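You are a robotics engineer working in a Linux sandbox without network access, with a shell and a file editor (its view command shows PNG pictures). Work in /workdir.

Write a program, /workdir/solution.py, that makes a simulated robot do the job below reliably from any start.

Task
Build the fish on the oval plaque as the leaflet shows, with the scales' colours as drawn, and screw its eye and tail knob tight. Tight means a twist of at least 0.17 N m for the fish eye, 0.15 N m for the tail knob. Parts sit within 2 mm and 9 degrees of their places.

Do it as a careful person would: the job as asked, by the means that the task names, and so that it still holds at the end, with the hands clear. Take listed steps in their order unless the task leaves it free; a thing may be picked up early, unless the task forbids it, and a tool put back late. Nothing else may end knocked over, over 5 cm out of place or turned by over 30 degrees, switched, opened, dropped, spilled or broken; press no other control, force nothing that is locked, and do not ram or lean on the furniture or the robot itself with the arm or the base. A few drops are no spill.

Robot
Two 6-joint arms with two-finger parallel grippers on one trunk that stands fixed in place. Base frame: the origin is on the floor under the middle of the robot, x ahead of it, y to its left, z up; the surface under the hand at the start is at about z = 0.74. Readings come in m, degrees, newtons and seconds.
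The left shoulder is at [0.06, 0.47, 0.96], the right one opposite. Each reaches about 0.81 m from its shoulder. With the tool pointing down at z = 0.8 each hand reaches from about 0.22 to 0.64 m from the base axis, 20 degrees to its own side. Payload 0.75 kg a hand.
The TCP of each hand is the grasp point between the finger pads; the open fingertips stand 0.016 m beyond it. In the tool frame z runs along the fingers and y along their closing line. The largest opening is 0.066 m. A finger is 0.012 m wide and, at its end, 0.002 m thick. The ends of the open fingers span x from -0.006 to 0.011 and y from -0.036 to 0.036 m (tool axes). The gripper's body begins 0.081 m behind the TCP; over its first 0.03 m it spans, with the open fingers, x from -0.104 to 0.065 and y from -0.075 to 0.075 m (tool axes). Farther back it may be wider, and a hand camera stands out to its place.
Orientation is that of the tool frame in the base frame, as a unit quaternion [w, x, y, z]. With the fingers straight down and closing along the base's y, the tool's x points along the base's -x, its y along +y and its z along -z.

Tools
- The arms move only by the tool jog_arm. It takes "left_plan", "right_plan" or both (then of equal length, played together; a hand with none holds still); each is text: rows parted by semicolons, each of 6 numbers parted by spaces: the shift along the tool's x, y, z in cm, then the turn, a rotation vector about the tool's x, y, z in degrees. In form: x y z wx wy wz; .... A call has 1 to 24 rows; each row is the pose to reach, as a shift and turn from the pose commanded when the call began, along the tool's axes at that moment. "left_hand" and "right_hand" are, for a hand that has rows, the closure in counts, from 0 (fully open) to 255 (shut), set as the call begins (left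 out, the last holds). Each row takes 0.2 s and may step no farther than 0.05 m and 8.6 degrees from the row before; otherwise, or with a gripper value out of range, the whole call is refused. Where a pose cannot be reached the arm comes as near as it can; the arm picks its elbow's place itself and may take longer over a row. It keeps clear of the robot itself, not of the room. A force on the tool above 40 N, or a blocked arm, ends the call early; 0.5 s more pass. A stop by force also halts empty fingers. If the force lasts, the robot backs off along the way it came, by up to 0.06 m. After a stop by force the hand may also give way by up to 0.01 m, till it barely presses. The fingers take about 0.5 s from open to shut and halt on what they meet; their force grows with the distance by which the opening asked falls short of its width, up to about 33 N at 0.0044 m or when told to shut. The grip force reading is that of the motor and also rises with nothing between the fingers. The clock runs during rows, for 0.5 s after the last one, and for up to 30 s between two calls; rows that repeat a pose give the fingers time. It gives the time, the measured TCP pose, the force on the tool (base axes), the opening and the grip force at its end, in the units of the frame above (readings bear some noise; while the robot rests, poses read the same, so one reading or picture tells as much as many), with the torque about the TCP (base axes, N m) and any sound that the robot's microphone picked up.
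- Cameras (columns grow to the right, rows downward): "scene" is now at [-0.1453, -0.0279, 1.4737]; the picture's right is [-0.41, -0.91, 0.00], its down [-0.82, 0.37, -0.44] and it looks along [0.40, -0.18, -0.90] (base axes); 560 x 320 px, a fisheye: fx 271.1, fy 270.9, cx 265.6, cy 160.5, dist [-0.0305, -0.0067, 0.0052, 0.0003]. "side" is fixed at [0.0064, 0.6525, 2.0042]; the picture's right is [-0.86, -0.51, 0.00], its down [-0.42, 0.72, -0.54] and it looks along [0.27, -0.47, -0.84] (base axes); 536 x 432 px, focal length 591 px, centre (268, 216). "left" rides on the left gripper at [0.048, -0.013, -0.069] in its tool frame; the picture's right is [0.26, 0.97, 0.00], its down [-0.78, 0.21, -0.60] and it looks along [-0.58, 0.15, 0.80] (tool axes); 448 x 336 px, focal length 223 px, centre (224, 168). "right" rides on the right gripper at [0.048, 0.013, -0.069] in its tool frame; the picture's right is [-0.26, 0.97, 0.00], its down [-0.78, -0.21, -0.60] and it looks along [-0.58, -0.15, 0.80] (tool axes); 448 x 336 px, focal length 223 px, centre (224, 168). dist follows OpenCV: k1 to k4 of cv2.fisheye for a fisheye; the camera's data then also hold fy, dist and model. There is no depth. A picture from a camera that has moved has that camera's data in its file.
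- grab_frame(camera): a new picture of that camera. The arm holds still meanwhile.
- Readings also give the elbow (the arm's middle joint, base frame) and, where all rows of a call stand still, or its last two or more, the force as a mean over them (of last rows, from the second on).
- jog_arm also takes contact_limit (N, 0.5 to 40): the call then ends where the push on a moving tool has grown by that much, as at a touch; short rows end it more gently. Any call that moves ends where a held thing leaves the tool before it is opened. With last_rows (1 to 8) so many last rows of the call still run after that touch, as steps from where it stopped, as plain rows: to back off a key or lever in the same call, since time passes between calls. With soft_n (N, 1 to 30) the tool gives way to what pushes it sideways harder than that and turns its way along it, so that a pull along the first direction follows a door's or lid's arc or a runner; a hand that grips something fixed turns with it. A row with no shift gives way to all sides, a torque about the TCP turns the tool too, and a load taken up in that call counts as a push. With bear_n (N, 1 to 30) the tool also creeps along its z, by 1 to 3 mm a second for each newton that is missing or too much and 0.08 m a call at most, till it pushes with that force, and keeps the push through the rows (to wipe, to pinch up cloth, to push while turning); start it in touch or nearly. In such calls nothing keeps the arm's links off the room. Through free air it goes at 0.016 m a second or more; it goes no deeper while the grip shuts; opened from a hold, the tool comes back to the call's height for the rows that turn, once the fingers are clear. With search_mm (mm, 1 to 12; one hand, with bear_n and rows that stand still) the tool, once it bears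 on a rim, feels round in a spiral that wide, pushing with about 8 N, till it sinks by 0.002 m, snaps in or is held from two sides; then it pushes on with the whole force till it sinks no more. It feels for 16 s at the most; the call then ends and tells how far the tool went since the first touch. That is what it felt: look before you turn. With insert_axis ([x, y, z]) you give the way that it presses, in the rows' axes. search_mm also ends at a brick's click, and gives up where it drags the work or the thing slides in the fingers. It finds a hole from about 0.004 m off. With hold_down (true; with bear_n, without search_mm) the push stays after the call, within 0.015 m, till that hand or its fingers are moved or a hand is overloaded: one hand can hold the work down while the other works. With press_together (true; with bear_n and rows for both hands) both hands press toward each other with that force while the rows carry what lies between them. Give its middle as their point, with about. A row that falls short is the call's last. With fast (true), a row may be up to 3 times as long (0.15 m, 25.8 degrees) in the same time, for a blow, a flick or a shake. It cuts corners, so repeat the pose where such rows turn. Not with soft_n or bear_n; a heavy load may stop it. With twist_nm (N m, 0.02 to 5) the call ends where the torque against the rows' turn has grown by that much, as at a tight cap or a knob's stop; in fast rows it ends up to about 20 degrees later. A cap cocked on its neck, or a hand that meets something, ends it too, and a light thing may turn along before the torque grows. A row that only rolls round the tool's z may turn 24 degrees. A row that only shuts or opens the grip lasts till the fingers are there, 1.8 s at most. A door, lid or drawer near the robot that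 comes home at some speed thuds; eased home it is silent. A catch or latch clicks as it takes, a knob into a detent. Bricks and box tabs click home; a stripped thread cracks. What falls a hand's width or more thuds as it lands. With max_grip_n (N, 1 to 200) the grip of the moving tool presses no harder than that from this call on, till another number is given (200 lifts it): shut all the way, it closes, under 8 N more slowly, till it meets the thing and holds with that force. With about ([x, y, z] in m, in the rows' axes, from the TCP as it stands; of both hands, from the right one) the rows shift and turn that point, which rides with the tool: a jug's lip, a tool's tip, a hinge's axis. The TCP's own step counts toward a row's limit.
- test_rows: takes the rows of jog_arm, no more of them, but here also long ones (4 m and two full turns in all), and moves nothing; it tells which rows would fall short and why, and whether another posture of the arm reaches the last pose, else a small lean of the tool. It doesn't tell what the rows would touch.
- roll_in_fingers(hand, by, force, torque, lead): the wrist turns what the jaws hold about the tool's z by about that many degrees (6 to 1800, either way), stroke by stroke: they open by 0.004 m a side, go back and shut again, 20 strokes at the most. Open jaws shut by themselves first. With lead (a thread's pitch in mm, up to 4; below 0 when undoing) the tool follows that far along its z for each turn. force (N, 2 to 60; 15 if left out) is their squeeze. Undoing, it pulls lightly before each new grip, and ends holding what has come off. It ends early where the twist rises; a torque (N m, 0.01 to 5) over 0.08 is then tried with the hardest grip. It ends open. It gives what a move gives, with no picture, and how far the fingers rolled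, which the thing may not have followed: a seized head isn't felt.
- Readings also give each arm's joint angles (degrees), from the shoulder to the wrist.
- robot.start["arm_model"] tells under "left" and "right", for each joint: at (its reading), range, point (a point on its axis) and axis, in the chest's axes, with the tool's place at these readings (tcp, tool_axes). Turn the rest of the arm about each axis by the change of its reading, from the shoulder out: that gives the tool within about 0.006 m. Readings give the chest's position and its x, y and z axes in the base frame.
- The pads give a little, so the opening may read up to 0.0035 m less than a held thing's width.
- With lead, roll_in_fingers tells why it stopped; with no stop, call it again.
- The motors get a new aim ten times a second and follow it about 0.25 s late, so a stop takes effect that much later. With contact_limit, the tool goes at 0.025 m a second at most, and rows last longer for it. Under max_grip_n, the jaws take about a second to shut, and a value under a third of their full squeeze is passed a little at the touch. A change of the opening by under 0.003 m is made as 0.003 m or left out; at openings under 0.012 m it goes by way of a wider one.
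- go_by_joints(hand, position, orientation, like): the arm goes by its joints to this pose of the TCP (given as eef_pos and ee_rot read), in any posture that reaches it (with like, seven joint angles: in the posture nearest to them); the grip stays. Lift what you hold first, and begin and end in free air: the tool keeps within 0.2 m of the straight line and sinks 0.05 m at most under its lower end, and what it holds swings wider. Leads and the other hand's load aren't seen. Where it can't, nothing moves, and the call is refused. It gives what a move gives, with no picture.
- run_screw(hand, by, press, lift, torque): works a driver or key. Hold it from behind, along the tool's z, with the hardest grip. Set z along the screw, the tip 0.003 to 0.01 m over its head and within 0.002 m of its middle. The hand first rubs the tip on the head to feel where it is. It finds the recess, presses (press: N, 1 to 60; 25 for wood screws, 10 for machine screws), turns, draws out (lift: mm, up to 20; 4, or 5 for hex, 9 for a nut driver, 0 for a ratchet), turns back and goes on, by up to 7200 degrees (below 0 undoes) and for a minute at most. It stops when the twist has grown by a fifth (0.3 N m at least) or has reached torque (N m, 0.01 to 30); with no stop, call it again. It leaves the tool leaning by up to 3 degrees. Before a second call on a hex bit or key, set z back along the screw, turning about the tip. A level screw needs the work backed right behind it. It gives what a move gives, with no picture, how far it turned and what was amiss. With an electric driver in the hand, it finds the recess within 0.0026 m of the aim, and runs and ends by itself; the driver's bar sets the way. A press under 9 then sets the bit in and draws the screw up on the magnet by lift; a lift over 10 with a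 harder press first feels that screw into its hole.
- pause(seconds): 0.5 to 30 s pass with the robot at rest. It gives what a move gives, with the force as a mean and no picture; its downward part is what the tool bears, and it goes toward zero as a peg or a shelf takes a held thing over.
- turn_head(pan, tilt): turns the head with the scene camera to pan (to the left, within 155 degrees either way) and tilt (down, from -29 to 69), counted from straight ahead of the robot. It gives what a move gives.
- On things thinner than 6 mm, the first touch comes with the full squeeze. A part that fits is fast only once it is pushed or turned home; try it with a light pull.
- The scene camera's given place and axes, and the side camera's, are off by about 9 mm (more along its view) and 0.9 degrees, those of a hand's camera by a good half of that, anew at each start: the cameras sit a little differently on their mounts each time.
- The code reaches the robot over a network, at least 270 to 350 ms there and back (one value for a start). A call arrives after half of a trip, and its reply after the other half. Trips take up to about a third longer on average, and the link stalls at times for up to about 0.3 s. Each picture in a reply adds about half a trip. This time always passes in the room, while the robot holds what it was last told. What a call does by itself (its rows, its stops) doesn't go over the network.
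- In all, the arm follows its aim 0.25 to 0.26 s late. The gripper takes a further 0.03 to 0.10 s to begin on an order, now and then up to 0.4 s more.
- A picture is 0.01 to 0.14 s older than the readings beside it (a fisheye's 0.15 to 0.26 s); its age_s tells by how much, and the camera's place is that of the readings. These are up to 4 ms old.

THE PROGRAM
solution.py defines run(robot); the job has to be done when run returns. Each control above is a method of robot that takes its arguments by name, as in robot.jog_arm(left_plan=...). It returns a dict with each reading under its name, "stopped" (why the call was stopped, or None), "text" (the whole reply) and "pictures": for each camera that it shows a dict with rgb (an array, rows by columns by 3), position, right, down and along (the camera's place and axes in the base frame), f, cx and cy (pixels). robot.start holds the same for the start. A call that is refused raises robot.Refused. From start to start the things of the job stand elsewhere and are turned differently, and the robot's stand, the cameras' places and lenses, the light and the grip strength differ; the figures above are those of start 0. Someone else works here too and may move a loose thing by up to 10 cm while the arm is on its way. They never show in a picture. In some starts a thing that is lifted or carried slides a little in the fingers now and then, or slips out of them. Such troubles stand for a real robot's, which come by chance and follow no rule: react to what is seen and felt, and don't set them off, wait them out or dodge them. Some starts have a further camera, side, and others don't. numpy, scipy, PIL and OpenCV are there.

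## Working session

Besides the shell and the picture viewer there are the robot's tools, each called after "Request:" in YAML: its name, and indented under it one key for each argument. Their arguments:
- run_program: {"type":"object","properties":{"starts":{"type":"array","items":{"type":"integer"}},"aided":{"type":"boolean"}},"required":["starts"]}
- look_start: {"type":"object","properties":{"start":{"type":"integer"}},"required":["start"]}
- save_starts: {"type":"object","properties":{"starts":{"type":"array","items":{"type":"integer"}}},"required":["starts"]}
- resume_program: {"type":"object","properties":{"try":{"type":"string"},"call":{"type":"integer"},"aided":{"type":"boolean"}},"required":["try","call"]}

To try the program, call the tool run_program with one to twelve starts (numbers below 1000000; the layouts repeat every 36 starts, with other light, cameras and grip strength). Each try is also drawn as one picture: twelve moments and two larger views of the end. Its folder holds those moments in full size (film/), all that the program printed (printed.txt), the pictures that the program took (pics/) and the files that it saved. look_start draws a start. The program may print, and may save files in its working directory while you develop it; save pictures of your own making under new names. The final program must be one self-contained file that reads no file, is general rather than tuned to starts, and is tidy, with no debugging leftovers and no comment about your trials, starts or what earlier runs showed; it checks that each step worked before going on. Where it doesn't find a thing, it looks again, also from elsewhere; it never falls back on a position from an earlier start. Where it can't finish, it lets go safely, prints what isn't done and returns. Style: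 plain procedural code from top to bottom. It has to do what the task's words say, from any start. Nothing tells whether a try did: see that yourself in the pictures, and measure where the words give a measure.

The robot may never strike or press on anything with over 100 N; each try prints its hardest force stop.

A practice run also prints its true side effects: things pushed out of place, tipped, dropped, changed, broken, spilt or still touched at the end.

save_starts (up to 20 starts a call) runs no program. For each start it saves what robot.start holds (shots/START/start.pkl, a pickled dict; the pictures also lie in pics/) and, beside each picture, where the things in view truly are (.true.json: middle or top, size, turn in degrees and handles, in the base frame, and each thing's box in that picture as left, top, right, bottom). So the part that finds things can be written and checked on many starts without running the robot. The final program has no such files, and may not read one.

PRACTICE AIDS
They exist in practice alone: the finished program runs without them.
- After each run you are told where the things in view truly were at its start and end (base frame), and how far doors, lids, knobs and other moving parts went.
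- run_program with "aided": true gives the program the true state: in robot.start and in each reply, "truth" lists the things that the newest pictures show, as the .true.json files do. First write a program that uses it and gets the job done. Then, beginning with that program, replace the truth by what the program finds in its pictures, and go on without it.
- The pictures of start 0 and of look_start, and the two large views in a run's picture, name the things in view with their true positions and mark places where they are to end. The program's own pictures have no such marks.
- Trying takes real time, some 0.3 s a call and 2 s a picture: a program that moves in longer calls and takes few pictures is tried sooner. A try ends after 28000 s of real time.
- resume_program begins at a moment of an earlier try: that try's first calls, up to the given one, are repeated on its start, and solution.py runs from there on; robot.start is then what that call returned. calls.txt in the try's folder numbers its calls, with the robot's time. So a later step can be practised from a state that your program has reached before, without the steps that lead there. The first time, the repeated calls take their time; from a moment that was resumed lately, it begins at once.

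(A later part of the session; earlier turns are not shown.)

```bash
cd /workdir && cat src/70_handle.py src/80_task.py
```

```text
# ---------------------------------------------------------------- picking a part up and setting it down

FIRM_GRIP = np.array([1 * MM, 0.4 * MM, 1 * MM, 1 * DEG, 1.2 * DEG, 3 * DEG])
SLID_GRIP = np.array([4 * MM, 0.6 * MM, 4 * MM, 1.5 * DEG, 10 * DEG, 10 * DEG])


def sight(job, arm, part, doubt):
    """Measures a loose part from close by, or one like it if it has been moved; False if none shows."""
    view = look(job, arm)
    loosen(job.known, part, doubt, 8, 2 * MM, part.tilt_doubt)
    if track_part(job, view, part, least=0.4 if doubt > 0.005 else 0.3):
        return True
    camera = camera_pose(job.known, view)
    skip = footprint_map([job.plaque] + without(job.parts, part))
    fits = find_parts(view, camera, sort_cells(view, camera, arm.wood), arm.wood, [part.kind], skip)
    fits = [fit for fit in fits if alike(fit, part)]
    if not fits:
        return False
    fit = min(fits, key=lambda fit: norm((camera @ fit.T - part.T)[:3, 3]))
    part.T = flat(camera @ fit.T)
    loosen(job.known, part, 0.01, 8, 2 * MM)
    return track_part(job, view, part, fit.T)


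def holds(job, arm):
    return arm.load is not None and abs(opening(job, arm) - arm.load.kind.grip_width) < 3.5 * MM


def measure_load(job, arm, view):
    """Finds how the part sits in the fingers, as far as the picture tells."""
    kind = arm.load.kind
    carry = carried_to(inv(shift(*apply(arm.gripped, [0, 0, kind.tip_height + 4 * MM]))) @ arm.gripped)
    firm, slid = [fit_shape(view, kind.shape, inv(arm.mount) @ arm.gripped, carry * sigmas ** 2 @ carry.T, levels)
                  for sigmas, levels in ((FIRM_GRIP, [(2, 1.2), (1, 1)]), (SLID_GRIP, [(4, 1.2), (2, 1.2), (1, 1)]))]
    if firm and slid and slid.score > max(firm.score + 0.08, 0.4):
        arm.gripped, firm = arm.mount @ slid.T, slid
        dbg('SLID', slid.x * U)
    if firm and firm.score > 0.25:
        arm.held = arm.mount @ firm.T


def close_in(job, plan):
    """Brings the open fingers round a part's knob or boss; False if the part isn't where the plan has it."""
    arm, part, planned = plan.arm, plan.part, plan.part.T
    if not travel(job, arm, raised(part.T @ plan.grasp, 0.04), OPEN):
        return False
    for doubt, height in [(0.008, 0.016), (0.003, 0)] + [(0.002, 0)] * 5:
        if not sight(job, arm, part, doubt):
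            dbg('NOT SEEN')
            job.parts = without(job.parts, part)
            return False
        if part.kind in NUTS:
            part.T = part.T @ pose(rot_z(yaw_of(inv(part.T) @ planned)))
        moved, off = gap(planned, part.T), gap(part.T @ plan.grasp, tool_pose(job, arm))
        dbg('sighted', moved * U, 'tool off', off * U)
        if abs(off[0]) < 1.6 * MM and abs(off[1]) < 2.5 * MM and abs(off[2]) < 1.2 * MM:
            return True
        if norm(moved[:3]) > 0.02 or norm(moved[3:]) > 15 * DEG:
            dbg('MOVED')
            return False
        steer(job, arm, raised(part.T @ plan.grasp, height), part.kind.grip_width + 0.024)
    return False


def pick(job, plan):
    """Grips and lifts a part; False if that fails."""
    arm, part = plan.arm, plan.part
    if not close_in(job, plan):
        return False
    held = inv(tool_pose(job, arm)) @ part.T
    arm.load = part
    arm.gripped = arm.held = shift(0, -apply(held, [0, 0, part.kind.tip_height + 4 * MM])[1], 0) @ held
    set_fingers(job, arm, 0)
    dbg('grip', opening(job, arm))
    if not holds(job, arm):
        dbg('BAD GRIP')
        arm.load = None
        set_fingers(job, arm, max(opening(job, arm), part.kind.grip_width) + 0.02)
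    return rise(job, arm) and holds(job, arm)


def release(job, arm):
    """Opens the fingers a little and draws them off the part."""
    part, arm.load = arm.load, None
    part.T = tool_pose(job, arm) @ arm.held
    set_fingers(job, arm, part.kind.grip_width + 0.012)
    T = tool_pose(job, arm)
    follow(job, arm, [raised(T, height) for height in (0.004, 0.012, 0.024)])
    follow(job, arm, [raised(T, 0.04)] * 2, OPEN)


def set_down(job, arm, spot):
    """Sets the part that is held on a spot of the table; False if it doesn't get there."""
    part = arm.load
    if not (travel(job, arm, raised(spot, 0.025) @ inv(arm.held)) and holds(job, arm)):
        return False
    measure_load(job, arm, look(job, arm))
    steer(job, arm, raised(spot, -1.5 * MM) @ inv(arm.held), stride=0.004)
    dbg('set down', gap(spot, tool_pose(job, arm) @ arm.held) * U, job.reading[arm.hand + '_wrist_force'])
    release(job, arm)
    part.T, part.tilt_doubt = flat(part.T), 0.3
    if not sight(job, arm, part, 0.006):
        dbg('NOT SEEN')
        job.parts = without(job.parts, part)
        return False
    return True


# ---------------------------------------------------------------- fitting a part to the plaque

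GUESSES = np.mgrid[-16:17, -16:17].T * 0.25 * MM
PEG_HEIGHT = (PEG_TOP - PLAQUE_TOP) * MM


def offset(job, arm, step):
    """How far the held part is from its seat, in the seat's axes."""
    return gap(job.plaque.T @ step.seat, tool_pose(job, arm) @ arm.held)


def over_seat(job, arm, step, height, aside=(0, 0), turn=0):
    return job.plaque.T @ step.seat @ pose(rot_z(turn), [*aside, height]) @ inv(arm.held)


def take_aim(job, arm):
    """Measures the load and the plaque; False if the load is gone or the plaque isn't where it was."""
    if not holds(job, arm):
        return False
    view = look(job, arm)
    measure_load(job, arm, view)
    jostle(job.known, job.plaque, 0.4 * MM, 0.15)
    return track_work(job, view)


def line_up(job, arm, step):
    """Brings the held part just over its peg or stud; False if that fails."""
    for _ in range(3):
        if travel(job, arm, over_seat(job, arm, step, step.entry + 0.025)) and take_aim(job, arm):
            for height in (0.013, 0.004):
                steer(job, arm, over_seat(job, arm, step, step.entry + height), stride=0.004)
                take_aim(job, arm)
                dbg('aim', offset(job, arm, step) * U, 'held', arm.held[:3, 3] * 1e3)
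            return holds(job, arm)
        dbg('LINE UP FAILED')
        if not (holds(job, arm) and regain_plaque(job)):
            break
    return False


def dab(job, arm, step, top, depth, aside=(0, 0), turn=0):
    """Lowers the held part from over the height top to depth under it; tells how far under top it got."""
    heights = [] if offset(job, arm, step)[2] > top + 0.002 else [top + 0.004, top + 0.008, top + 0.005]
    heights += [top + 0.003, *np.linspace(top + 0.001, top - depth, 4)]
    follow(job, arm, [over_seat(job, arm, step, height, aside, turn) for height in heights])
    dbg('dab', np.array(aside) * 1e3, turn, offset(job, arm, step) * U, job.reading['right_wrist_force'])
    return top - offset(job, arm, step)[2]


def find_peg(job, arm, step):
    """Dabs the part where its hole most likely is over the peg or stud, till it sinks on."""
    chances = (1 + (norm(GUESSES) / (1.5 * MM)) ** 2) ** -3
    for _ in range(14):
        aside = GUESSES.reshape(-1, 2)[blur(chances, 3).argmax()]
        sunk = dab(job, arm, step, step.entry, 0.005, aside)
        if not holds(job, arm):
            break
        if (sunk > 0.001 and catch_thread(job, arm, step)) if step.kind in NUTS else sunk > 0.003:
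            return True
        take_aim(job, arm)
        dbg('stuck at', offset(job, arm, step) * U)
        chances *= 1 - 0.8 * np.exp(-(norm(GUESSES - offset(job, arm, step)[:2]) / (1.1 * MM)) ** 3)
    return False


def push_home(job, arm, step):
    """Lowers a part that has found its peg or stud, turning it a little if it doesn't go all the way."""
    top = PEG_HEIGHT if step.entry > PEG_HEIGHT + MM else 0
    steer(job, arm, over_seat(job, arm, step, top + 0.004 if top else -0.001), stride=0.004)
    for turn in (0, 0, 2.5, -2.5, 5, -5, None):
        take_aim(job, arm)
        dbg('ON', name_of(step), offset(job, arm, step) * U, job.reading['right_wrist_force'])
        if offset(job, arm, step)[2] < 0.0022 or turn is None or not holds(job, arm):
            return holds(job, arm) and offset(job, arm, step)[2] < 0.0035
        if top:
            dab(job, arm, step, top, top + 0.0005, turn=turn)
        else:
            steer(job, arm, over_seat(job, arm, step, -0.0015, turn=turn))


def pose_on_seat(job, arm, kind, seat, play):
    """Looks at a part that should be on a seat: its pose in the seat's frame, or None if it doesn't show."""
    view = look(job, arm)
    around = Record(**vars(view))
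    around.free = view.free & ~grow(paint(view, kind.shape, expect(job.known, view, job.plaque, seat).T), 8)
    jostle(job.known, job.plaque, 1 * MM, 0.4)
    track_work(job, around)
    expected = expect(job.known, view, job.plaque, seat, play)
    fit = fit_shape(view, kind.shape, expected.T, expected.spread, levels_for(view, kind, expected.T))
    return nudge(fit.x) if fit and fit.score > (0.3 if kind in NUTS else 0.45) else None


def is_seated(job, arm, step):
    """Checks a part that has been let go, from other sides too if the first picture leaves doubt."""
    for turn in (None, 70, -70):
        if turn and not travel(job, arm, viewpoint(job, arm, apply(job.plaque.T @ step.seat, [0, 0, 0.015]), 0.15, turn)):
            continue
        T = pose_on_seat(job, arm, step.kind, step.seat, variances(2 * MM, 5, 2.5 * MM, 3))
        if T is not None:
            top = apply(T, [0, 0, step.kind.height]) - [0, 0, step.kind.height]
            dbg('RESULT', name_of(step), top * 1e3, 'tilt %.1f yaw %.1f' % (tilt_of(T), yaw_of(T)), truth_of(job, step, job.plaque.T @ step.seat))
            if norm(top[:2]) < 3 * MM and top[2] < 2.8 * MM and tilt_of(T) < 7 and abs(yaw_of(T)) < 8:
                step.seat = step.seat @ pose(rot_z(yaw_of(T)))
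                return True
    dbg('NOT SEATED')
    return False


# ---------------------------------------------------------------- screwing the tail knob and the eye on

STROKE = 140
TIGHT, WRIST_FRICTION = 0.17, 0.08


def roll(job, arm, angle, per_row=23, **options):
    """Turns the last joint to this angle; False if the robot stopped."""
    turn = angle - inverse(arm.hand, arm.command)[5]
    count = min(int(abs(turn) / per_row) + 1, 24)
    return play(job, arm, np.outer(np.arange(1, count + 1) / count, [0, 0, 0, 0, 0, turn * DEG]), **options)


def face_stud(job, arm, step):
    """Turns a nut's seat so that the wrist arrives there at the beginning of a stroke."""
    angle = inverse(arm.hand, reading_for(job.known, arm.hand, over_seat(job, arm, step, 0)))[5]
    step.seat = step.seat @ pose(rot_z(angle + STROKE))


def catch_thread(job, arm, step):
    """Gives a nut that bears on its stud one stroke; turns it back if it hasn't gone down the stud."""
    if offset(job, arm, step)[2] < step.entry - 0.0038:
        steer(job, arm, over_seat(job, arm, step, step.entry - 0.0085))
    roll(job, arm, STROKE, 12, twist_nm=TIGHT)
    take_aim(job, arm)
    dbg('CATCH', offset(job, arm, step) * U, job.reading['right_wrist_force'])
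    if holds(job, arm) and offset(job, arm, step)[2] < step.entry - 0.003 and norm(offset(job, arm, step)[:2]) < 0.003:
        return True
    roll(job, arm, -STROKE)
    return False


def grip_anew(job, arm, step):
    """Lets go of the nut, turns the wrist back and grips again; tells the nut's height, or None if it is gone."""
    nut, arm.load = arm.load, None
    set_fingers(job, arm, nut.kind.grip_width + 0.016)
    roll(job, arm, -STROKE)
    T = pose_on_seat(job, arm, nut.kind, step.seat @ shift(0, 0, 0.002), variances(0.4 * MM, 1, 3 * MM, 1))
    arm.load, arm.held = nut, inv(raised(grasp_poses(nut.kind)[0, PITCHES == 0][0], 0.8 * MM))
    face_stud(job, arm, step)
    height = offset(job, arm, step)[2] if T is None else T[2, 3] + 0.002
    aim = np.clip(height - 0.4 * MM, 0, 0.006)
    for _ in range(4):
        off = offset(job, arm, step)
        if norm(off[:2]) < 1.3 * MM and abs(off[2] - aim) < 1 * MM and norm(off[3:5]) < 1.5 * DEG:
            break
        steer(job, arm, over_seat(job, arm, step, aim))
    set_fingers(job, arm, 0)
    dbg('HEIGHT %.1f' % (height * 1e3), T is not None, offset(job, arm, step) * U, opening(job, arm))
    return height if holds(job, arm) else None


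def tighten(job, arm):
    """Turns on in small steps; tells the greatest twist that the nut has taken."""
    twists = []
    while len(twists) < 12 and max(twists, default=0) < 1.4 * TIGHT:
        roll(job, arm, inverse(arm.hand, arm.command)[5] + 1.6, 1)
        twists.append(job.reading[arm.hand + "_ft_torque"][2] - WRIST_FRICTION)
    dbg('TWISTS', np.array(twists))
    return max(twists)


def screw(job, arm, step):
    """Runs a nut whose thread has caught down its stud, stroke by stroke; True once it is down and tight."""
    free = True
    for _ in range(18):
        height = grip_anew(job, arm, step)
        if height is None:
            return False
        if not free and height < 0.0025 and tighten(job, arm) > TIGHT + 0.02:
            return True
        free = roll(job, arm, STROKE, 12, twist_nm=TIGHT + 0.04)
    return False


# ---------------------------------------------------------------- the job

def leaflet_steps():
    """Each part's seat on the plaque, and how far above it the part meets its peg or stud."""
    rows = [(FIN, "brass", x, y, PLAQUE_TOP, turn, PEG_TOP) for x, y, turn in FIN_PEGS]
    rows += [(TAIL, "brass", *TAIL_STUD[:2], PLAQUE_TOP, 0, TAIL_STUD[2])]
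    rows += [(SCALE, colour, x - SOCKET_X, y, PLAQUE_TOP, 0, PEG_TOP) for x, y, colour in SCALE_PEGS]
    rows += [(HEAD, "brass", *HEAD_STUD[:2], PLAQUE_TOP, 0, HEAD_STUD[2]),
             (KNOB, "red", *TAIL_STUD[:2], PLAQUE_TOP + TAIL.height / MM, 0, TAIL_STUD[2]),
             (EYE, "white", *HEAD_STUD[:2], PLAQUE_TOP + HEAD.height / MM, 0, HEAD_STUD[2])]
    return [Record(kind=kind, colour=colour, seat=pose(rot_z(turn), np.array([x, y, z]) * MM), entry=(top - z) * MM)
            for kind, colour, x, y, z, turn, top in rows]


def fit_part(job, arm, step):
    """Fits the held part; False if it isn't seated afterwards."""
    part = arm.load
    if step.kind in NUTS:
        face_stud(job, arm, step)
    if not (line_up(job, arm, step) and find_peg(job, arm, step)):
        return False
    if step.kind in NUTS:
        done = screw(job, arm, step)
        release(job, arm)
    elif push_home(job, arm, step):
        release(job, arm)
        done = is_seated(job, arm, step)
    else:
        return False
    job.parts = without(job.parts, part)
    return done


def recover(job, plan):
    """After a failed move: frees the hand, and looks for the part if it is lost."""
    arm, part = plan.arm, plan.part
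    for _ in range(2):
        if holds(job, arm):
            spot = resting_spot(job, arm)
            make_room(job, arm, spot)
            set_down(job, arm, spot)
    if holds(job, arm):
        release(job, arm)
    if arm.load is not None:
        dbg('DROPPED', name_of(part))
        part.T, arm.load = tool_pose(job, arm) @ arm.held, None
        job.parts = without(job.parts, part)
        set_fingers(job, arm, max(opening(job, arm), part.kind.grip_width) + 0.012)
    if not any(other is part for other in job.parts):
        look_round(job, arm, part)


def do_step(job, step):
    """Brings a part to its seat, by way of the table where one grasp can't do it."""
    failures = 0
    for _ in range(16):
        snapshot(job, 'job_%d.pkl' % _N[0])
        plans = [plan_move(job, part, step.seat, failures) for part in job.parts if alike(part, step)]
        plan = min(plans, key=lambda plan: plan.cost, default=None)
        if plan is None or np.isinf(plan.cost):
            dbg('SEARCH', name_of(step))
            search_table(job, step, failures)
        else:
            part = plan.part
            dbg('=====', name_of(part), part.T[:2, 3], plan.arm.hand, '%.1f' % plan.cost, 'pitch %.0f' % (180 - tilt_of(plan.grasp)), plan.relay is not None and plan.relay[:2, 3], 't', job.reading['time'])
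            make_room(job, plan.arm, plan.part.T, job.plaque.T @ step.seat if plan.relay is None else plan.relay)
            if pick(job, plan):
                if plan.relay is None and fit_part(job, plan.arm, step):
                    job.fitted.append(step)
                    return True
                if plan.relay is not None and set_down(job, plan.arm, plan.relay):
                    continue
            recover(job, plan)
        failures += 1
        if failures == 8:
            break
    return False


def run(robot):
    job, steps = new_job(robot), leaflet_steps()
    if survey(job):
        dbg('FOUND', len(job.parts), [name_of(s) for s in steps if sum(alike(p, s) for p in job.parts) != sum(alike(p, s) for p in steps)])
        while steps and do_step(job, steps[0]):
            steps.pop(0)
    for arm in job.arms.values():
        park(job, arm)
    if steps:
        print("Not done:", ", ".join(name_of(step) for step in steps))
```

```bash
cd /workdir && cat mk.sh dev/wrap.py dev/lib.py dev/ed.py dev/rs.py dev/x10.py dev/d.sh; cat dev/sum.py; ls runs | tail -30
```

```text
#!/bin/bash
# usage: mk.sh [experiment]
cd /workdir
(echo "import os; os.environ['OPENBLAS_NUM_THREADS']='1'"; cat src/*.py $1 dev/wrap.py) > solution.py
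python3 -m py_compile solution.py

# ---- development logging
import pickle as _pk, time as _tm, traceback as _tb, copy as _cp
np.set_printoptions(suppress=True, linewidth=200, precision=2)
U = np.array([1e3, 1e3, 1e3, 1 / DEG, 1 / DEG, 1 / DEG])
_F = open('log.bin', 'wb'); _N = [0]; _TR = [None]; _D = open('dbg.txt', 'w')
def dbg(*a): print(_N[0], *a, file=_D, flush=True)
def rec(**k): _pk.dump(dict(k, n=_N[0]), _F); _F.flush()
_ask = ask
def ask(job, control, **arguments):
    _N[0] += 1
    try: r = _ask(job, control, **arguments)
    except job.robot.Refused as e:
        dbg('REFUSED', control, e, arguments); raise
    if r.get('truth'): _TR[0] = r['truth']
    if r['stopped']: dbg('STOPPED', control, r['stopped'])
    rec(what='call', name=control, k=arguments, r={k: v for k, v in r.items() if k != 'pictures'}, before={h: a.command for h, a in job.arms.items()})
    return r
_look = look
def look(job, arm):
    v = _look(job, arm); v.n = _N[0]
    rec(what='view', view=dict(vars(v), rgb=v.rgb.astype('u1'), free=None), C=camera_pose(job.known, v))
    return v
_fit = fit_shape
def fit_shape(view, shape, T0, spread, levels, start=None, free=None):
    f = _fit(view, shape, T0, spread, levels, start, free)
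    who = _tb.extract_stack(limit=2)[0].name
    if who not in ('find_parts', 'find_plaque'):
        name = [k.name for k in LOOSE_KINDS + [PLAQUE] if k.shape is shape]
        rec(what='fit', who=who, view=view.n, kind=name and name[0], T0=T0, spread=spread, fit=f and dict(vars(f)))
        dbg('  fit', who, view.n, name and name[0], f and '%.2f strain %.1f x %s' % (f.score, f.strain, f.x * U))
    return f
def snapshot(job, name):
    _pk.dump(dict(known=job.known, arms=job.arms, table=job.table, paper=job.paper, leaflet=job.leaflet, plaque=job.plaque, parts=job.parts, fitted=job.fitted, n=_N[0]), open(name, 'wb'))
def truth_of(job, part, T=None):
    if not _TR[0]: return None
    T = part.T if T is None else T
    off = {'scale': -5.3, 'fin': -13.7, 'tail': 25, 'plaque': 12}.get(part.kind.name, 0)
    c = [t for t in _TR[0] if part.kind.name in t['name'] and (part.kind is not SCALE or part.colour in t['name'])]
    t = min(c, key=lambda t: norm(np.array(t['centre'][:2]) - T[:2, 3]), default=None)
    if t is None or norm(np.array(t['centre'][:2]) - T[:2, 3]) > .04: return None
    return (pose(rot_z(t['yaw']), t['centre'][:2] + [t['foot_top_z'][0]]) @ shift(off * MM, 0, 0))[:3, 3] * 1e3, t['yaw'], t['tilt'], t['foot_top_z']
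_run = run
def run(robot):
    t = _tm.time()
    try: _run(robot)
    finally: print('real %.0f s, cpu %.0f s' % (_tm.time() - t, _tm.process_time()))
import sys,os,glob,pickle,time,json; sys.path.insert(0,'/workdir')
os.environ['OMP_NUM_THREADS']='1'; os.environ['OPENBLAS_NUM_THREADS']='1'
for f in sorted(glob.glob('/workdir/src/*.py')): exec(compile(open(f).read(),f,'exec'))
from mont import mont
np.set_printoptions(suppress=True,linewidth=200,precision=2)
U=np.array([1e3,1e3,1e3,1/DEG,1/DEG,1/DEG])
def mkview(p): return Record(rgb=p['rgb'].astype('f4'),f=p['f'],centre=np.array([p['cx'],p['cy']])-.5,softness=.6,C=from_axes([p['right'],p['down'],p['along']],p['position']))
def show(view,shape,T,size=200):
    u=project(view,apply(T,shape.points)); c=(u.min(0)+u.max(0))/2; r=max((u.max(0)-u.min(0)).max()/2+8,10); r=min(r,260); z=size/(2*r); corner=c-r
    im=cv2.warpAffine(view.rgb,np.array([[z,0,(.5-corner[0])*z-.5],[0,z,(.5-corner[1])*z-.5]]),(size,size),flags=cv2.INTER_CUBIC).clip(0,255).astype('u1')[...,::-1].copy()
    l=paint(view,shape,T,corner,(size,size),z); e=(l!=np.roll(l,1,0))|(l!=np.roll(l,1,1)); o=im.copy(); o[e]=o[e]*.4+np.array([255,0,255])*.6
    return np.vstack([im,o])
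def load(run):
    L=pickle.load(open('/workdir/runs/'+run+'/log.pkl','rb')); out=[]
    for h in HANDS:
        p=L[0]['r']['pictures'][h]; X=inv(forward(h,read_joints(L[0]['r'],h)))@mkview(p).C; vs=[]
        for i,e in enumerate(L):
            if h in e['r'].get('pictures',{}):
                v=mkview(e['r']['pictures'][h]); v.width=e['last'][h+'_width']; v.tag=e['tag']; v.i=i; v.hand=h; v.q=inverse(h,v.C@inv(X)); v.truth=e['r'].get('truth'); v.run=run
                if e['last'][h+'_joint angles'][5]>0: vs.append(v)
        M=fit_mount([v for v in vs if v.width>.065],X)
        for v in vs: v.mount=M; v.free=~finger_mask(v,M); v.C=forward(h,v.q)@M
        out+=vs
    return out
KINDS={k.name:k for k in LOOSE_KINDS+[PLAQUE]}
def stream(run):
    f=open(glob.glob('/workdir/runs/'+run+'/log.bin')[0],'rb'); L=[]
    while 1:
        try: L.append(pickle.load(f))
        except (EOFError,pickle.UnpicklingError): break
    V={}
    for e in L:
        if e['what']=='view':
            v=Record(**e['view']); v.rgb=v.rgb.astype('f4'); v.C=e['C']; v.free=~finger_mask(v,v.mount); V[v.n]=v
    return L,V
def bgr(v): return v.rgb.clip(0,255).astype('u1')[...,::-1].copy()
def overlay(v,shape,T,im=None,col=(255,0,255)):
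    im=bgr(v) if im is None else im; l=paint(v,shape,T); e=(l!=np.roll(l,1,0))|(l!=np.roll(l,1,1)); im[e]=im[e]*.4+np.array(col)*.6; return im
def cached(pat='*',half=None):
    fs=sorted(glob.glob('/workdir/cache/'+pat+'.pkl'))
    for f in fs if half is None else fs[half::2]:
        V,truth=pickle.load(open(f,'rb'))
        for v in V: v.rgb=v.rgb.astype('f4')
        yield os.path.basename(f)[:-4],V,truth
def sub(f,a,b,n=1):
    f='/workdir/'+f; s=open(f).read(); assert a in s,(f,a); assert n==0 or s.count(a)==1,('many',f,a); open(f,'w').write(s.replace(a,b))
def subdef(f,name,new):
    import re
    f='/workdir/'+f; s=open(f).read(); m=re.search(r'^def %s\(.*?(?=^\S|\Z)'%name,s[:],re.S|re.M)
    i=s.index('def %s('%name); m=re.search(r'\n\n\n(?=\S|\Z)|\Z',s[i:]); j=i+m.end()
    open(f,'w').write(s[:i]+(new.strip('\n')+'\n\n\n' if new.strip() else '')+s[j:])
def restore(robot, path):
    import pickle
    S = pickle.load(open('/workdir/runs/' + path, 'rb')); _N[0] = S.pop('n')
    job = Record(robot=robot, reading=robot.start, **S)
    K = {k.name: k for k in LOOSE_KINDS + [PLAQUE]}
    for t in job.parts + job.fitted + [job.plaque]: t.kind = K[t.kind.name]
    job.spot_efforts = spot_efforts(job)
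    if 'time' not in job.reading: ask(job, 'pause', seconds=0.5)
    return job
def this_start(): return int(os.getcwd().split('start')[1].split('_')[0])
def tell(job, arm, step, tag):
    r = job.reading
    dbg(tag, offset(job, arm, step) * U, 'F', r['right_wrist_force'], 'Tz', r['right_ft_torque'][2], 'w', r['right_width'], 'q6 %.1f lag %.1f' % (arm.q[5], inverse('right', arm.command)[5] - arm.q[5]), 'yaw %.1f' % yaw_of(job.plaque.T), r['time'])
def run(robot):
    job = new_job(robot); survey(job); steps = leaflet_steps(); rng = np.random.default_rng(int(robot.start['left_eef_pos'][0] * 1e4))
    done = []
    for i in (0, 1, 17, 18, 3, 4, 6, 5, 7, 10, 2, 16):
        step = steps[i]
        plans = [plan_move(job, p, step.seat, 0) for p in job.parts if alike(p, step) and not any(p is d for d in done)]
        plan = min(plans, key=lambda p: p.cost, default=None)
        if plan is None or np.isinf(plan.cost): continue
        arm, part = plan.arm, plan.part; done.append(part)
        park(job, job.arms['left' if arm.hand == 'right' else 'right'])
        if not pick(job, plan): arm.load = None; continue
        room = room_at_spots(job, part); ok = np.flatnonzero(room > min(0.04, room.max() - .01))
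        roll_ = rng.uniform(-40, 40)
        tools = np.array([pose(tool_axes(h, 85 if part.kind in (SCALE, FIN) else 45, roll_), SPOTS[k] + [0, 0, 0.105]) for k in ok for h in HEADINGS])
        cost = effort(job, arm.hand, tools) + 30 * norm(tools[:, :2, 3] - [0.43, 0.25 if arm.hand == 'left' else -0.55])
        T = tools[cost.argmin()]
        if np.isinf(cost.min()): set_down(job, arm, resting_spot(job, arm)); continue
        travel(job, arm, T); set_fingers(job, arm, OPEN); arm.load = None
        part.T = flat(T @ arm.held); dbg('=====', name_of(part), part.T[:2, 3])
        for turn, d in ((0, 0.2), (90, 0.14), (-90, 0.14)):
            travel(job, arm, viewpoint(job, arm, part.T[:3, 3], d, turn)); look(job, arm)
        dbg('TRUE', [(t['name'], t['centre'], t['yaw'], t['tilt'], t['foot_top_z']) for t in _TR[0] if norm(np.array(t['centre'][:2]) - part.T[:2, 3]) < .08])
#!/bin/bash
# d.sh run from to [pattern to drop]
awk -v a=$2 -v b=$3 '($1+0>=a && $1+0<=b)' /workdir/runs/$1/dbg.txt | grep -Ev "${4:-XXXX}" | sed -E 's/ +/ /g; s/\[ /[/g; s/ \]/]/g; s/array//g' | cut -c1-${W:-190}
import sys,re,glob
from collections import Counter
for run in sorted(sum([glob.glob('/workdir/runs/%s*'%a if '_' not in a else '/workdir/runs/'+a) for a in sys.argv[1:]],[])):
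    D=open(run+'/dbg.txt').read().split('\n'); ev=[]
    for l in D:
        m=re.match(r'(\d+) (NOT SEEN|MOVED|BAD GRIP|DROPPED \w+ ?\w*|LOST|FOUND AGAIN|SEARCH|NOT SEATED|LINE UP FAILED|REFUSED|SLID|FOUND \d+ .*|TWISTS.*|[A-Z]{4,}!.*)',l)
        if m: ev.append(m.group(1)+' '+re.sub(' +',' ',m.group(2)))
        m=re.match(r'(\d+) STOPPED (.*)',l)
        if m and 'torque grew' not in l: ev.append(m.group(1)+' STOP:'+m.group(2).split('): ')[-1][:28])
    n=lambda k:sum(bool(re.match(r'\d+ '+k,l)) for l in D)
    print(run.split('/')[-1],'moves',n('====='),'dabs',n('dab '),'stuck',n('stuck'),'|','; '.join(ev))
015_start11
015_start13
015_start2
015_start5
016_start11
017_start5
018_start11
019_start5
020_start14
020_start2
020_start20
020_start27
020_start3
020_start9
021_start36
021_start37
021_start40
021_start41
021_start42
021_start43
021_start44
021_start46
021_start47
021_start48
021_start49
021_start51
022_start37
022_start43
022_start44
022_start49
```

View /workdir/start0/pics/000_side.png

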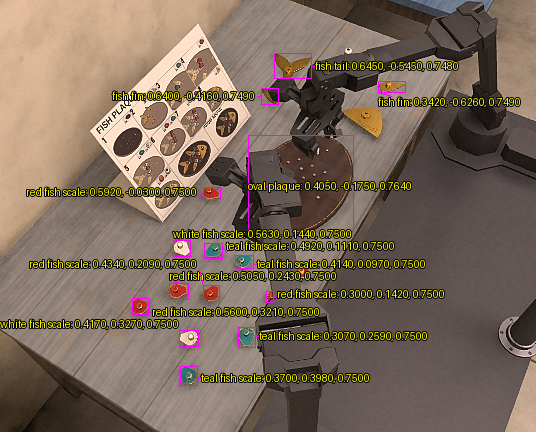

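```bash
cd /workdir && python3 dev/sum.py 020 | cut -c1-1500; ls runs/020_start9 | head -30; cat runs/020_start9/printed.txt | tail -5
```

```text
020_start14 moves 20 dabs 10 stuck 1 | 44 FOUND 20 ['tail knob']
020_start2 moves 28 dabs 27 stuck 7 | 44 FOUND 17 ['fin', 'fin', 'tail knob']; 62 SLID; 69 SEARCH; 72 REFUSED; 73 REFUSED; 74 REFUSED; 100 SEARCH; 226 SLID; 243 SLID; 287 SLID; 411 NOT SEEN; 416 FOUND AGAIN; 437 SLID; 521 SLID; 657 SLID; 690 SEARCH; 693 REFUSED; 694 REFUSED; 695 REFUSED; 721 SEARCH; 829 TWISTS [ 0.05 0.04 0.03 -0.01 0.03 -0.01 -0.07 -0.06 -0.16 -0.13 -0.08 -0.06]; 848 TWISTS [ 0.09 0.07 0.13 0.06 -0.01 0.04 -0.05 -0.14 -0.17 -0.07 -0.09 -0.06]; 869 TWISTS [ 0.1 0.1 0.15 0.1 0.02 0.06 0.03 -0.06 -0.07 -0.08 -0.13 -0.14]; 888 TWISTS [ 0.14 0.17 0.17 0.17 0.03 0.14 0.13 0.07 -0.18 0.03 0.05 0.05]; 889 STOP:the held thing left the tool; 908 LOST; 908 SEARCH; 914 REFUSED; 940 SEARCH; 941 REFUSED; 942 REFUSED; 943 REFUSED; 969 SEARCH; 989 REFUSED; 990 REFUSED; 991 REFUSED; 998 SEARCH; 1017 SEARCH; 1022 REFUSED
020_start20 moves 30 dabs 28 stuck 12 | 44 FOUND 20 ['white scale', 'white scale', 'white scale']; 137 SLID; 190 NOT SEEN; 193 FOUND AGAIN; 271 DROPPED white scale; 279 LOST; 306 SLID; 374 SLID; 399 SLID; 457 NOT SEEN; 465 LOST; 492 SLID; 627 SLID; 689 SEARCH; 705 REFUSED; 706 REFUSED; 707 REFUSED; 720 SEARCH; 721 REFUSED; 722 REFUSED; 723 REFUSED; 749 SEARCH; 754 REFUSED; 780 SEARCH; 798 REFUSED; 811 SEARCH; 825 REFUSED; 826 REFUSED; 827 REFUSED; 840 SEARCH; 841 REFUSED; 842 REFUSED; 843 REFUSED; 869 SEARCH; 874 REFUSED; 900 SEARCH; 918 REFUSED
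020_start27 moves 8 dabs 29 stuck 28 | 44 FOUND 18 ['fin', 'fin', 'teal scale', 'white scale', 'teal scale', 'white scale', 'teal scale', 'teal scale', 'white scale', 'head']; 60 LINE UP FAILED; 65 LINE UP FAILED; 70 LINE UP FAILED; 91 LINE UP FAILED; 96 LINE UP FAILED; 101 LINE UP FAILED; 120 STOP:the held thing left the tool; 121 DROPPED fin; 125 FOUND AGAIN; 146 SEARCH; 149 REFUSED; 150 REFUSED; 151 REFUSED; 177 SEARCH; 197 REFUSED; 198 REFUSED; 199 REFUSED; 206 SEARCH; 230 REFUSED; 237 SEARCH; 242 REFUSED; 257 MOVED; 262 NOT SEEN; 265 FOUND AGAIN
020_start3 moves 32 dabs 25 stuck 4 | 44 FOUND 20 ['white scale', 'white scale', 'white scale']; 243 NOT SEEN; 251 LOST; 409 SLID; 452 SLID; 665 SLID; 781 TWISTS [0.21 0.34]; 859 TWISTS [0.1 0.4]
020_start9 moves 18 dabs 36 stuck 23 | 44 FOUND 18 ['red scale', 'red scale', 'red scale', 'red scale', 'red scale', 'red scale']; 71 SLID; 135 STOP:the held thing left the tool; 136 DROPPED fin; 140 FOUND AGAIN; 285 MOVED; 296 SLID; 457 STOP:the held thing left the tool; 458 LINE UP FAILED; 458 DROPPED teal scale; 465 LOST; 465 SEARCH; 467 REFUSED; 468 REFUSED; 469 REFUSED; 495 SEARCH; 500 REFUSED; 526 SEARCH; 544 REFUSED; 557 SEARCH; 571 REFUSED; 572 REFUSED; 573 REFUSED; 586 SEARCH; 587 REFUSED; 588 REFUSED; 589 REFUSED; 615 SEARCH; 620 REFUSED; 646 SEARCH; 664 REFUSED
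calls.txt
dbg.txt
film
film.png
job_125.pkl
job_140.pkl
job_162.pkl
job_189.pkl
job_211.pkl
job_237.pkl
job_259.pkl
job_282.pkl
job_285.pkl
job_307.pkl
job_335.pkl
job_361.pkl
job_380.pkl
job_404.pkl
job_423.pkl
job_44.pkl
job_447.pkl
job_465.pkl
job_495.pkl
job_526.pkl
job_557.pkl
job_586.pkl
job_615.pkl
job_646.pkl
job_95.pkl
log.bin
Not done: teal scale, red scale, white scale, red scale, head, tail knob, eye
real 1397 s, cpu 115 s
```

```bash
cd /workdir && W=150 dev/d.sh 020_start9 60 330 'fit (track|measure|pose)|sighted' | head -150
```

```text
60 dab [0. 0.] 0 [0.87 0.62 4.88 0.11 -0.17 0.1] [-4.0, -2.7, 16.4]
61 stuck at [0.2 0.27 5.12 -2. 3. 0.54]
62 dab [-0.25 -0.25] 0 [3.16 -0.27 6.32 0.19 -0.95 -0.07] [-2.7, -0.8, 16.1]
63 stuck at [3.36 -0.67 6.19 0.2 -0.56 -0.05]
64 dab [-0.25 -0.25] 0 [0.46 -0.17 5.9 0.08 -0.22 0.17] [-6.6, -6.0, 20.0]
65 stuck at [0.89 -0.53 5.31 1.16 -1. -0.67]
66 dab [-0.5 0.] 0 [0.17 -0.15 4.9 0.08 -0.24 -0.15] [-7.7, -6.5, 18.9]
67 stuck at [0.06 -0.3 5.11 -0.91 0.85 0.47]
68 dab [-0.75 0.25] 0 [0.84 -1.24 6.19 -0.01 -0.68 0.05] [-6.4, -5.6, 20.5]
69 stuck at [0.82 -1.71 6.21 -0.33 -0.71 -0.04]
70 dab [-0.75 0.25] 0 [-0.78 0.6 5.24 0.18 -0.17 0.23] [-10.0, -6.4, 18.6]
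71 SLID [-0.47 -0.22 2.4 -1.58 4.45 1.05]
71 stuck at [-0.33 0.31 4.85 0.46 0.24 0.15]
72 dab [-1. -0.5] 0 [1.67 0.6 6.43 0.07 -0.53 -0.12] [-7.4, -3.1, 15.6]
73 stuck at [2.24 0.41 6.09 0.66 -0.63 -0.22]
74 dab [-1. -0.5] 0 [0.49 -0.09 5.63 0.13 -0.47 -0.24] [-6.9, -5.2, 19.6]
75 stuck at [0.1 -0.39 5.63 -0.55 -0.45 -0.34]
76 dab [-1.25 0.] 0 [-0.21 -0.28 5.74 0.27 -0.53 0.2] [-5.9, -5.1, 18.1]
77 stuck at [0.07 -0.8 5.79 0.38 -0.67 -0.04]
78 dab [-1.25 0.5] 0 [-0.97 0.43 5.18 -0.01 -0.23 0.11] [-9.5, -6.4, 19.7]
79 stuck at [-0.38 0.31 4.55 0.54 -0.18 0.4]
80 dab [0.25 1.5] 0 [2.88 0.68 6.47 -0.09 -0.65 -0.23] [-6.3, -3.0, 15.6]
81 stuck at [3.09 0.14 6.72 -0.66 -1.11 -0.67]
82 dab [0.25 1.5] 0 [3.13 1.82 6.82 0.13 -0.87 0.09] [-4.6, -2.5, 16.3]
83 stuck at [3.71 1.74 6.31 0.73 -0.51 0.35]
84 dab [0.25 1.5] 0 [3.22 0.75 6.41 -0.17 -0.66 0.18] [-1.9, -1.9, 13.8]
85 stuck at [3.55 0.56 6.4 -0.24 -1.02 -0.09]
86 dab [0.25 1.5] 0 [4.4 1.27 6.5 -0.24 -0.95 0.09] [-5.6, -2.8, 13.7]
87 stuck at [4.96 1.2 6.07 0.54 -0.85 0.34]
91 set down [0.08 0.82 1.76 -0.07 0.15 0.16] [-1.3, -0.6, 7.8]
95 ===== fin [0.51 -0.18] right -0.0 pitch 0 False t 163.5
103 grip 0.0146
108 aim [-0.49 0.36 17.88 1.41 0.34 0.3] held [4.28 -0.42 22.77]
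110 aim [-0.5 -0.73 9.08 -0.65 -0.16 -0.21] held [4.4 -0.48 22.48]
111 dab [0. 0.] 0 [-0.53 -0.73 3.09 0.06 0.17 -0.16] [-2.9, -1.6, 9.4]
112 stuck at [-0.15 -0.85 2.94 -0.23 0.11 -0.11]
113 dab [0. 0.25] 0 [0.72 0.03 5.75 -0.11 -0.25 0.08] [-2.5, -1.6, 13.3]
114 stuck at [0.5 -0.37 5.16 -0.06 2.28 -0.89]
115 dab [-0.25 0.5] 0 [0.73 0.46 5.63 -0.04 -0.18 0.12] [-3.5, -1.9, 14.3]
116 stuck at [0.99 0.53 4.98 0.49 1.1 0.03]
117 dab [-0.5 0.5] 0 [-0.05 -0.12 4.93 -0.14 -0.23 0.02] [-1.5, -1.2, 12.2]
118 stuck at [0.26 -0.45 4.41 0.07 0.19 -0.04]
119 dab [-0.75 0.5] 0 [-0.67 0.12 1.4 0.05 -0.09 0.05] [1.8, -0.4, 3.7]
121 ON fin [-0.02 -0.24 0.75 1. -0.61 -0.13] [-7.5, -3.9, 9.2]
125 RESULT fin [-0.29 -0.12 0.81] tilt 0.6 yaw 0.1 (([410.2 , -285.43, 756.]), 38.0, 0, [0.756, 0.774])
125 ===== fin [0.23 -0.73] right 3.7 pitch 0 False t 211.0
134 grip 0.0146
135 STOPPED jog_arm stopped in row 6 (right hand): the held thing left the tool; the commanded pose is now the measured one
136 DROPPED fin
140 FOUND AGAIN [0.23 -0.73 0.74]
140 ===== fin [0.23 -0.73] right 4.7 pitch 0 False t 242.9
147 grip 0.0149
153 aim [-0.85 -0.77 18.92 0.31 -0.21 0.27] held [5.07 -0.65 21.09]
155 aim [-0.85 -0.97 9.71 -0.16 -0.21 0.09] held [5.03 -0.53 21.23]
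156 dab [0. 0.] 0 [0.29 0.8 2.4 0.14 0.01 0.06] [-3.3, -1.8, 15.9]
158 ON fin [-0.48 0.88 1.54 0.9 0.8 0.33] [-6.2, -3.7, 24.8]
162 RESULT fin [-0.83 0.4 0.86] tilt 2.1 yaw 1.0 (([282.18, -281.17, 756.]), 138.0, 0, [0.756, 0.774])
162 ===== tail [0.52 -0.59] right 0.0 pitch 0 False t 283.8
172 grip 0.0219
178 aim [0.75 -0.28 37.54 -0.51 -0.23 0.21] held [4.66 -0.21 23.81]
180 aim [1.41 -0. 28.63 -0.72 0.02 -0.14] held [4.61 -0.12 23.92]
181 dab [0. 0.] 0 [0.97 -0.28 19.97 -0.05 -0.05 -0.24] [1.5, 1.0, 0.8]
183 ON tail [0.88 0.26 8.07 0.23 0.25 0.2] [1.9, 1.6, 0.7]
184 dab [0. 0.] 0 [0.65 -0.03 -0.04 0.08 -0.06 0.32] [-0.7, -1.7, 6.2]
185 ON tail [0.19 0.44 -0.71 0.78 1.01 0.15] [-0.7, -1.7, 6.2]
189 RESULT tail [0.49 0.61 -1.15] tilt 1.2 yaw 0.0 (([348.13, -234.98, 756.]), -92.0, 0, [0.756, 0.772])
189 ===== teal scale [0.39 -0.07] right 0.0 pitch 0 False t 329.1
197 grip 0.0113
202 aim [0.17 -0.5 18.38 -0.86 0.59 0.23] held [4.26 -0.42 30.85]
204 aim [0.94 0.93 9.45 -0.74 -0.37 -0.16] held [4.6 -0.22 30.56]
205 dab [0. 0.] 0 [0.12 0.4 0.79 0.06 -0.04 0.08] [0.3, 1.5, 2.3]
207 ON teal scale [-0.08 0.18 -1.45 0.45 -0.31 0.12] [1.0, 0.2, 3.8]
211 RESULT teal scale [-0.48 0.28 -2.9] tilt 1.0 yaw 0.9 (([346.18, -269.7 , 756.]), -92.0, 0, [0.756, 0.777])
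211 ===== red scale [0.24 -0.06] right 3.3 pitch 12 False t 363.5
223 grip 0.0113
228 aim [-0.64 0.72 17.93 0.45 0.82 0.47] held [3.3 -0.57 30.94]
230 aim [0.77 1.16 8.69 0.09 0.43 -0.31] held [3.26 -0.56 30.8]
231 dab [0. 0.] 0 [-0.29 0.35 0.97 -0.02 0.07 0.03] [-0.3, -0.6, 3.1]
233 ON red scale [-0.2 0.89 -0.76 0.8 -0.33 0.12] [-0.4, 0.1, 3.6]
237 RESULT red scale [0.49 0.16 -1.87] tilt 0.2 yaw 0.5 None
237 ===== red scale [0.38 0.11] right 5.9 pitch 24 False t 401.7
245 grip 0.0111
250 aim [1.41 -0.53 18.12 -0.03 -0.21 1.04] held [11.21 -0.32 30.43]
252 aim [0.45 0.68 9.43 -0.59 -0.47 0.49] held [11.32 -0.23 30.35]
253 dab [0. 0.] 0 [-0.63 0.61 1.26 0.31 0.15 0.16] [0.9, 0.3, 2.8]
255 ON red scale [-0.89 0.53 -0.48 0.22 0.63 0.01] [0.6, -1.0, 2.6]
259 RESULT red scale [-0.11 -0.08 -0.54] tilt 0.9 yaw -0.6 (([325.18, -290.7 , 756.]), -92.0, 0, [0.756, 0.777])
259 ===== white scale [0.55 -0.27] right 1.8 pitch 0 False t 437.2
268 grip 0.0116
273 aim [-0.93 0.31 18.98 -0.52 0.51 0.44] held [3.86 -0.1 29.68]
275 aim [-0.23 1.03 9.1 0.3 0.08 -0.36] held [3.73 -0.21 29.99]
276 dab [0. 0.] 0 [0.38 -0.15 0.89 -0.09 -0.09 -0.02] [0.3, 0.3, 2.2]
278 ON white scale [-0. 0.54 -0.8 0.22 -0.08 0.01] [1.2, 0.1, 5.7]
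282 RESULT white scale [0.42 -0.13 0.28] tilt 0.6 yaw 0.4 (([384.09, -316.7 , 756.]), -91.0, 0, [0.756, 0.777])
282 ===== teal scale [0.33 0.03] right 0.2 pitch 0 False t 477.7
285 MOVED
285 ===== teal scale [0.41 0.02] right 2.6 pitch 12 False t 484.8
293 grip 0.0116
296 SLID [4.84 -1.11 4.16 -5.31 -16.28 6.28]
298 aim [-0.16 1.15 19.62 -0.31 -1.2 0.22] held [7.02 -0.04 27.18]
300 aim [-0.29 0.24 9.19 0.37 -0.83 0.31] held [7.12 -0.1 27.28]
301 dab [0. 0.] 0 [-0.17 -0.09 0.58 -0.06 -0.1 0.14] [0.0, 0.6, 2.9]
303 ON teal scale [-0.22 0.55 -0.41 -0.29 0.22 0.06] [-0.2, -0.1, 7.5]
307 RESULT teal scale [-0.9 0.43 -1.99] tilt 0.4 yaw 1.8 (([344.09, -314.7 , 756.]), -91.0, 0, [0.756, 0.777])
307 ===== white scale [0.24 0.08] right 2.6 pitch 0 False t 521.7
315 grip 0.0116
320 aim [0.17 1.38 19.09 0.28 0.2 -0.17] held [3.34 0.03 30.26]
322 aim [-0.1 1.75 11.81 -0.69 -0.11 -3.58] held [3.66 -0.14 28.15]
323 dab [0. 0.] 0 [-0.37 0.26 2.97 0.16 0.12 0.11] [-2.2, -0.8, 15.5]
324 stuck at [-0.53 0.08 2.82 -0.38 0.04 0.43]
325 dab [0.5 0.] 0 [-0.33 0.16 3.2 -0.03 0.04 0.23] [-1.8, -0.3, 13.8]
326 stuck at [-0.54 0. 2.83 -0.65 -0.2 0.45]
327 dab [0.75 0.] 0 [-0.1 -0.24 2.73 0.1 -0.05 0.08] [-2.7, -0.9, 12.8]
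328 stuck at [-0.13 -0.39 2.44 -0.16 -0.02 0.1]
329 dab [0.75 0.25] 0 [0.69 -0.96 0.18 -0.2 -0.02 -0.09] [-0.5, 1.5, 2.8]
```

```bash
cd /workdir && grep -l search_mm dev/*.py *.py 2>/dev/null; grep -H -E "left the tool|DROPPED" runs/*/dbg.txt | cut -c1-130; W=170 dev/d.sh 020_start20 258 280 'fit (measure|pose)|sighted' | head -30; cat dev/j7.py; cat dev/dr.py
```

```text
runs/012_start1/dbg.txt:96 DROPPED
runs/012_start1/dbg.txt:106 DROPPED
runs/012_start1/dbg.txt:116 DROPPED
runs/012_start1/dbg.txt:126 DROPPED
runs/012_start1/dbg.txt:136 DROPPED
runs/012_start1/dbg.txt:146 DROPPED
runs/012_start1/dbg.txt:170 STOPPED jog_arm stopped in row 1 (right hand): the held thing left the tool; the commanded pose is now
runs/012_start1/dbg.txt:184 DROPPED
runs/012_start1/dbg.txt:194 DROPPED
runs/012_start1/dbg.txt:205 DROPPED
runs/012_start1/dbg.txt:215 DROPPED
runs/012_start1/dbg.txt:225 DROPPED
runs/012_start1/dbg.txt:257 DROPPED
runs/012_start1/dbg.txt:269 DROPPED
runs/012_start1/dbg.txt:280 DROPPED
runs/012_start1/dbg.txt:290 DROPPED
runs/012_start1/dbg.txt:301 DROPPED
runs/012_start1/dbg.txt:311 DROPPED
runs/012_start1/dbg.txt:323 DROPPED
runs/012_start1/dbg.txt:333 DROPPED
runs/012_start1/dbg.txt:343 DROPPED
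runs/012_start1/dbg.txt:354 DROPPED
runs/012_start1/dbg.txt:365 DROPPED
runs/012_start1/dbg.txt:376 DROPPED
runs/012_start13/dbg.txt:155 DROPPED
runs/012_start13/dbg.txt:199 DROPPED
runs/012_start5/dbg.txt:181 DROPPED
runs/012_start9/dbg.txt:53 STOPPED jog_arm stopped in row 7 (right hand): the held thing left the tool; the commanded pose is now 
runs/012_start9/dbg.txt:53 DROPPED
runs/012_start9/dbg.txt:88 DROPPED
runs/012_start9/dbg.txt:98 DROPPED
runs/012_start9/dbg.txt:108 DROPPED
runs/012_start9/dbg.txt:118 DROPPED
runs/012_start9/dbg.txt:128 DROPPED
runs/012_start9/dbg.txt:138 DROPPED
runs/012_start9/dbg.txt:149 DROPPED
runs/014_start13/dbg.txt:108 DROPPED
runs/014_start5/dbg.txt:135 DROPPED
runs/014_start5/dbg.txt:185 DROPPED
runs/014_start5/dbg.txt:186 STOPPED jog_arm stopped in row 9 (left hand): the held thing left the tool; the commanded pose is now 
runs/020_start2/dbg.txt:889 STOPPED jog_arm stopped in row 8 (right hand): the held thing left the tool; the commanded pose is now
runs/020_start20/dbg.txt:271 DROPPED white scale
runs/020_start27/dbg.txt:120 STOPPED jog_arm stopped in row 6 (right hand): the held thing left the tool; the commanded pose is no
runs/020_start27/dbg.txt:121 DROPPED fin
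runs/020_start9/dbg.txt:135 STOPPED jog_arm stopped in row 6 (right hand): the held thing left the tool; the commanded pose is now
runs/020_start9/dbg.txt:136 DROPPED fin
runs/020_start9/dbg.txt:457 STOPPED jog_arm stopped in row 2 (right hand): the held thing left the tool; the commanded pose is now
runs/020_start9/dbg.txt:458 DROPPED teal scale
runs/022_start44/dbg.txt:231 STOPPED jog_arm stopped in row 6 (right hand): the held thing left the tool; the commanded pose is no
261 fit track_plaque 261 plaque 0.68 strain 0.9 x [0.44 -0.11 -0.22 -0.14 -0.09 -0.09]
261 fit track_work 261 tail 0.66 strain 1.9 x [0.7 -0.09 -0.03 0.17 0.46 0.08]
261 fit track_work 261 scale 0.82 strain 11.9 x [-0.52 0.92 -2.33 -0.31 0.04 0.46]
261 RESULT red scale [-1.3 0.28 -3.38] tilt 2.7 yaw -0.6 (([400.82, -105.7 , 756.]), -88.0, 0, [0.756, 0.777])
261 ===== white scale [0.37 0.2] left 5.1 pitch 0 [0.29 0.04] t 454.5
265 fit track_part 265 scale 0.90 strain 0.5 x [0.68 2.59 -0.59 -0.21 -0.06 1.31]
267 fit track_part 267 scale 0.87 strain 2.5 x [-0.1 0.28 0.27 -0.64 0.18 0.18]
269 fit track_part 269 scale 0.83 strain 0.5 x [0.49 0.05 -0.15 -0.13 -0.26 0.18]
270 grip 0.0112
271 DROPPED white scale
274 fit track_part 274 scale 0.93 strain 1.6 x [0.01 -2.17 0.4 -0. -0.16 -0.]
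274 fit track_part 274 scale 0.85 strain 3.2 x [-0.72 0.09 -1.2 0.29 -0.13 -0.1]
274 fit track_part 274 scale 0.55 strain 2.1 x [-0.25 -0.44 -0.9 -0.06 0.09 -0.35]
276 fit track_part 276 scale 0.94 strain 0.6 x [0.09 1.69 0.19 0.13 0.05 0.06]
276 fit track_part 276 scale 0.83 strain 1.0 x [-0.73 -0.52 -0.5 -0.09 0.01 -0.02]
276 fit track_part 276 scale 0.78 strain 1.9 x [0.09 0.85 -0.78 0.06 0.12 0.12]
276 fit track_part 276 scale 0.52 strain 5.7 x [-1.83 -0.23 -0.96 -0.03 0.07 2.8]
279 fit track_part 279 scale 0.79 strain 0.5 x [0.22 0.78 -0.72 0.12 0. 0.18]
279 LOST
279 ===== white scale [0.28 0.23] left 4.5 pitch 0 [0.29 0.04] t 492.2
exec(open('/workdir/dev/lib.py').read())
run,a,b,h=sys.argv[1],int(sys.argv[2]),int(sys.argv[3]),sys.argv[4]
L,V=stream(run); q0=None
for e in L:
    if e['what']=='call' and 'time' in e['r']:
        q=read_joints(e['r'],h)
        if a<=e['n']<=b and h+'_plan' in e['k']:
            rows=np.array([r.split() for r in e['k'][h+'_plan'].split(';')],float)/np.repeat([100,1/DEG],3)
            Q=inverse(h,np.array([e['before'][h]]+[e['before'][h]@nudge(r) for r in rows]))
            print(e['n'],len(rows),'q',q,'trail',Q[-1]-q,'moved',q-q0,'F',e['r'][h+'_wrist_force'], 'model',trails(h,q)[:,1:3].ravel())
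        q0=q
exec(open('/workdir/dev/lib.py').read())
for a in sys.argv[1:]:
    run,n=a.split(':'); n=int(n); L,V=stream(run); C=[e for e in L if e['what']=='call' and n-6<=e['n']<=n+8]
    print(a)
    for e in C:
        r=e['r']; h='left' if 'left_plan' in e['k'] or e['k'].get('hand')=='left' else 'right'
        t=[(t['name'][:9],t['centre'],t['tilt'],t['foot_top_z']) for t in r.get('truth') or [] if t['tilt']>3]
        if 'time' in r and e['n']<=n+1: print(' ',e['n'],e['name'],len(e['k'].get(h+'_plan','').split(';')),r['time'],r[h+'_eef_pos'],r[h+'_width'],(r['stopped'] or '')[:20],r.get('heard'),t)
    print(t)
```

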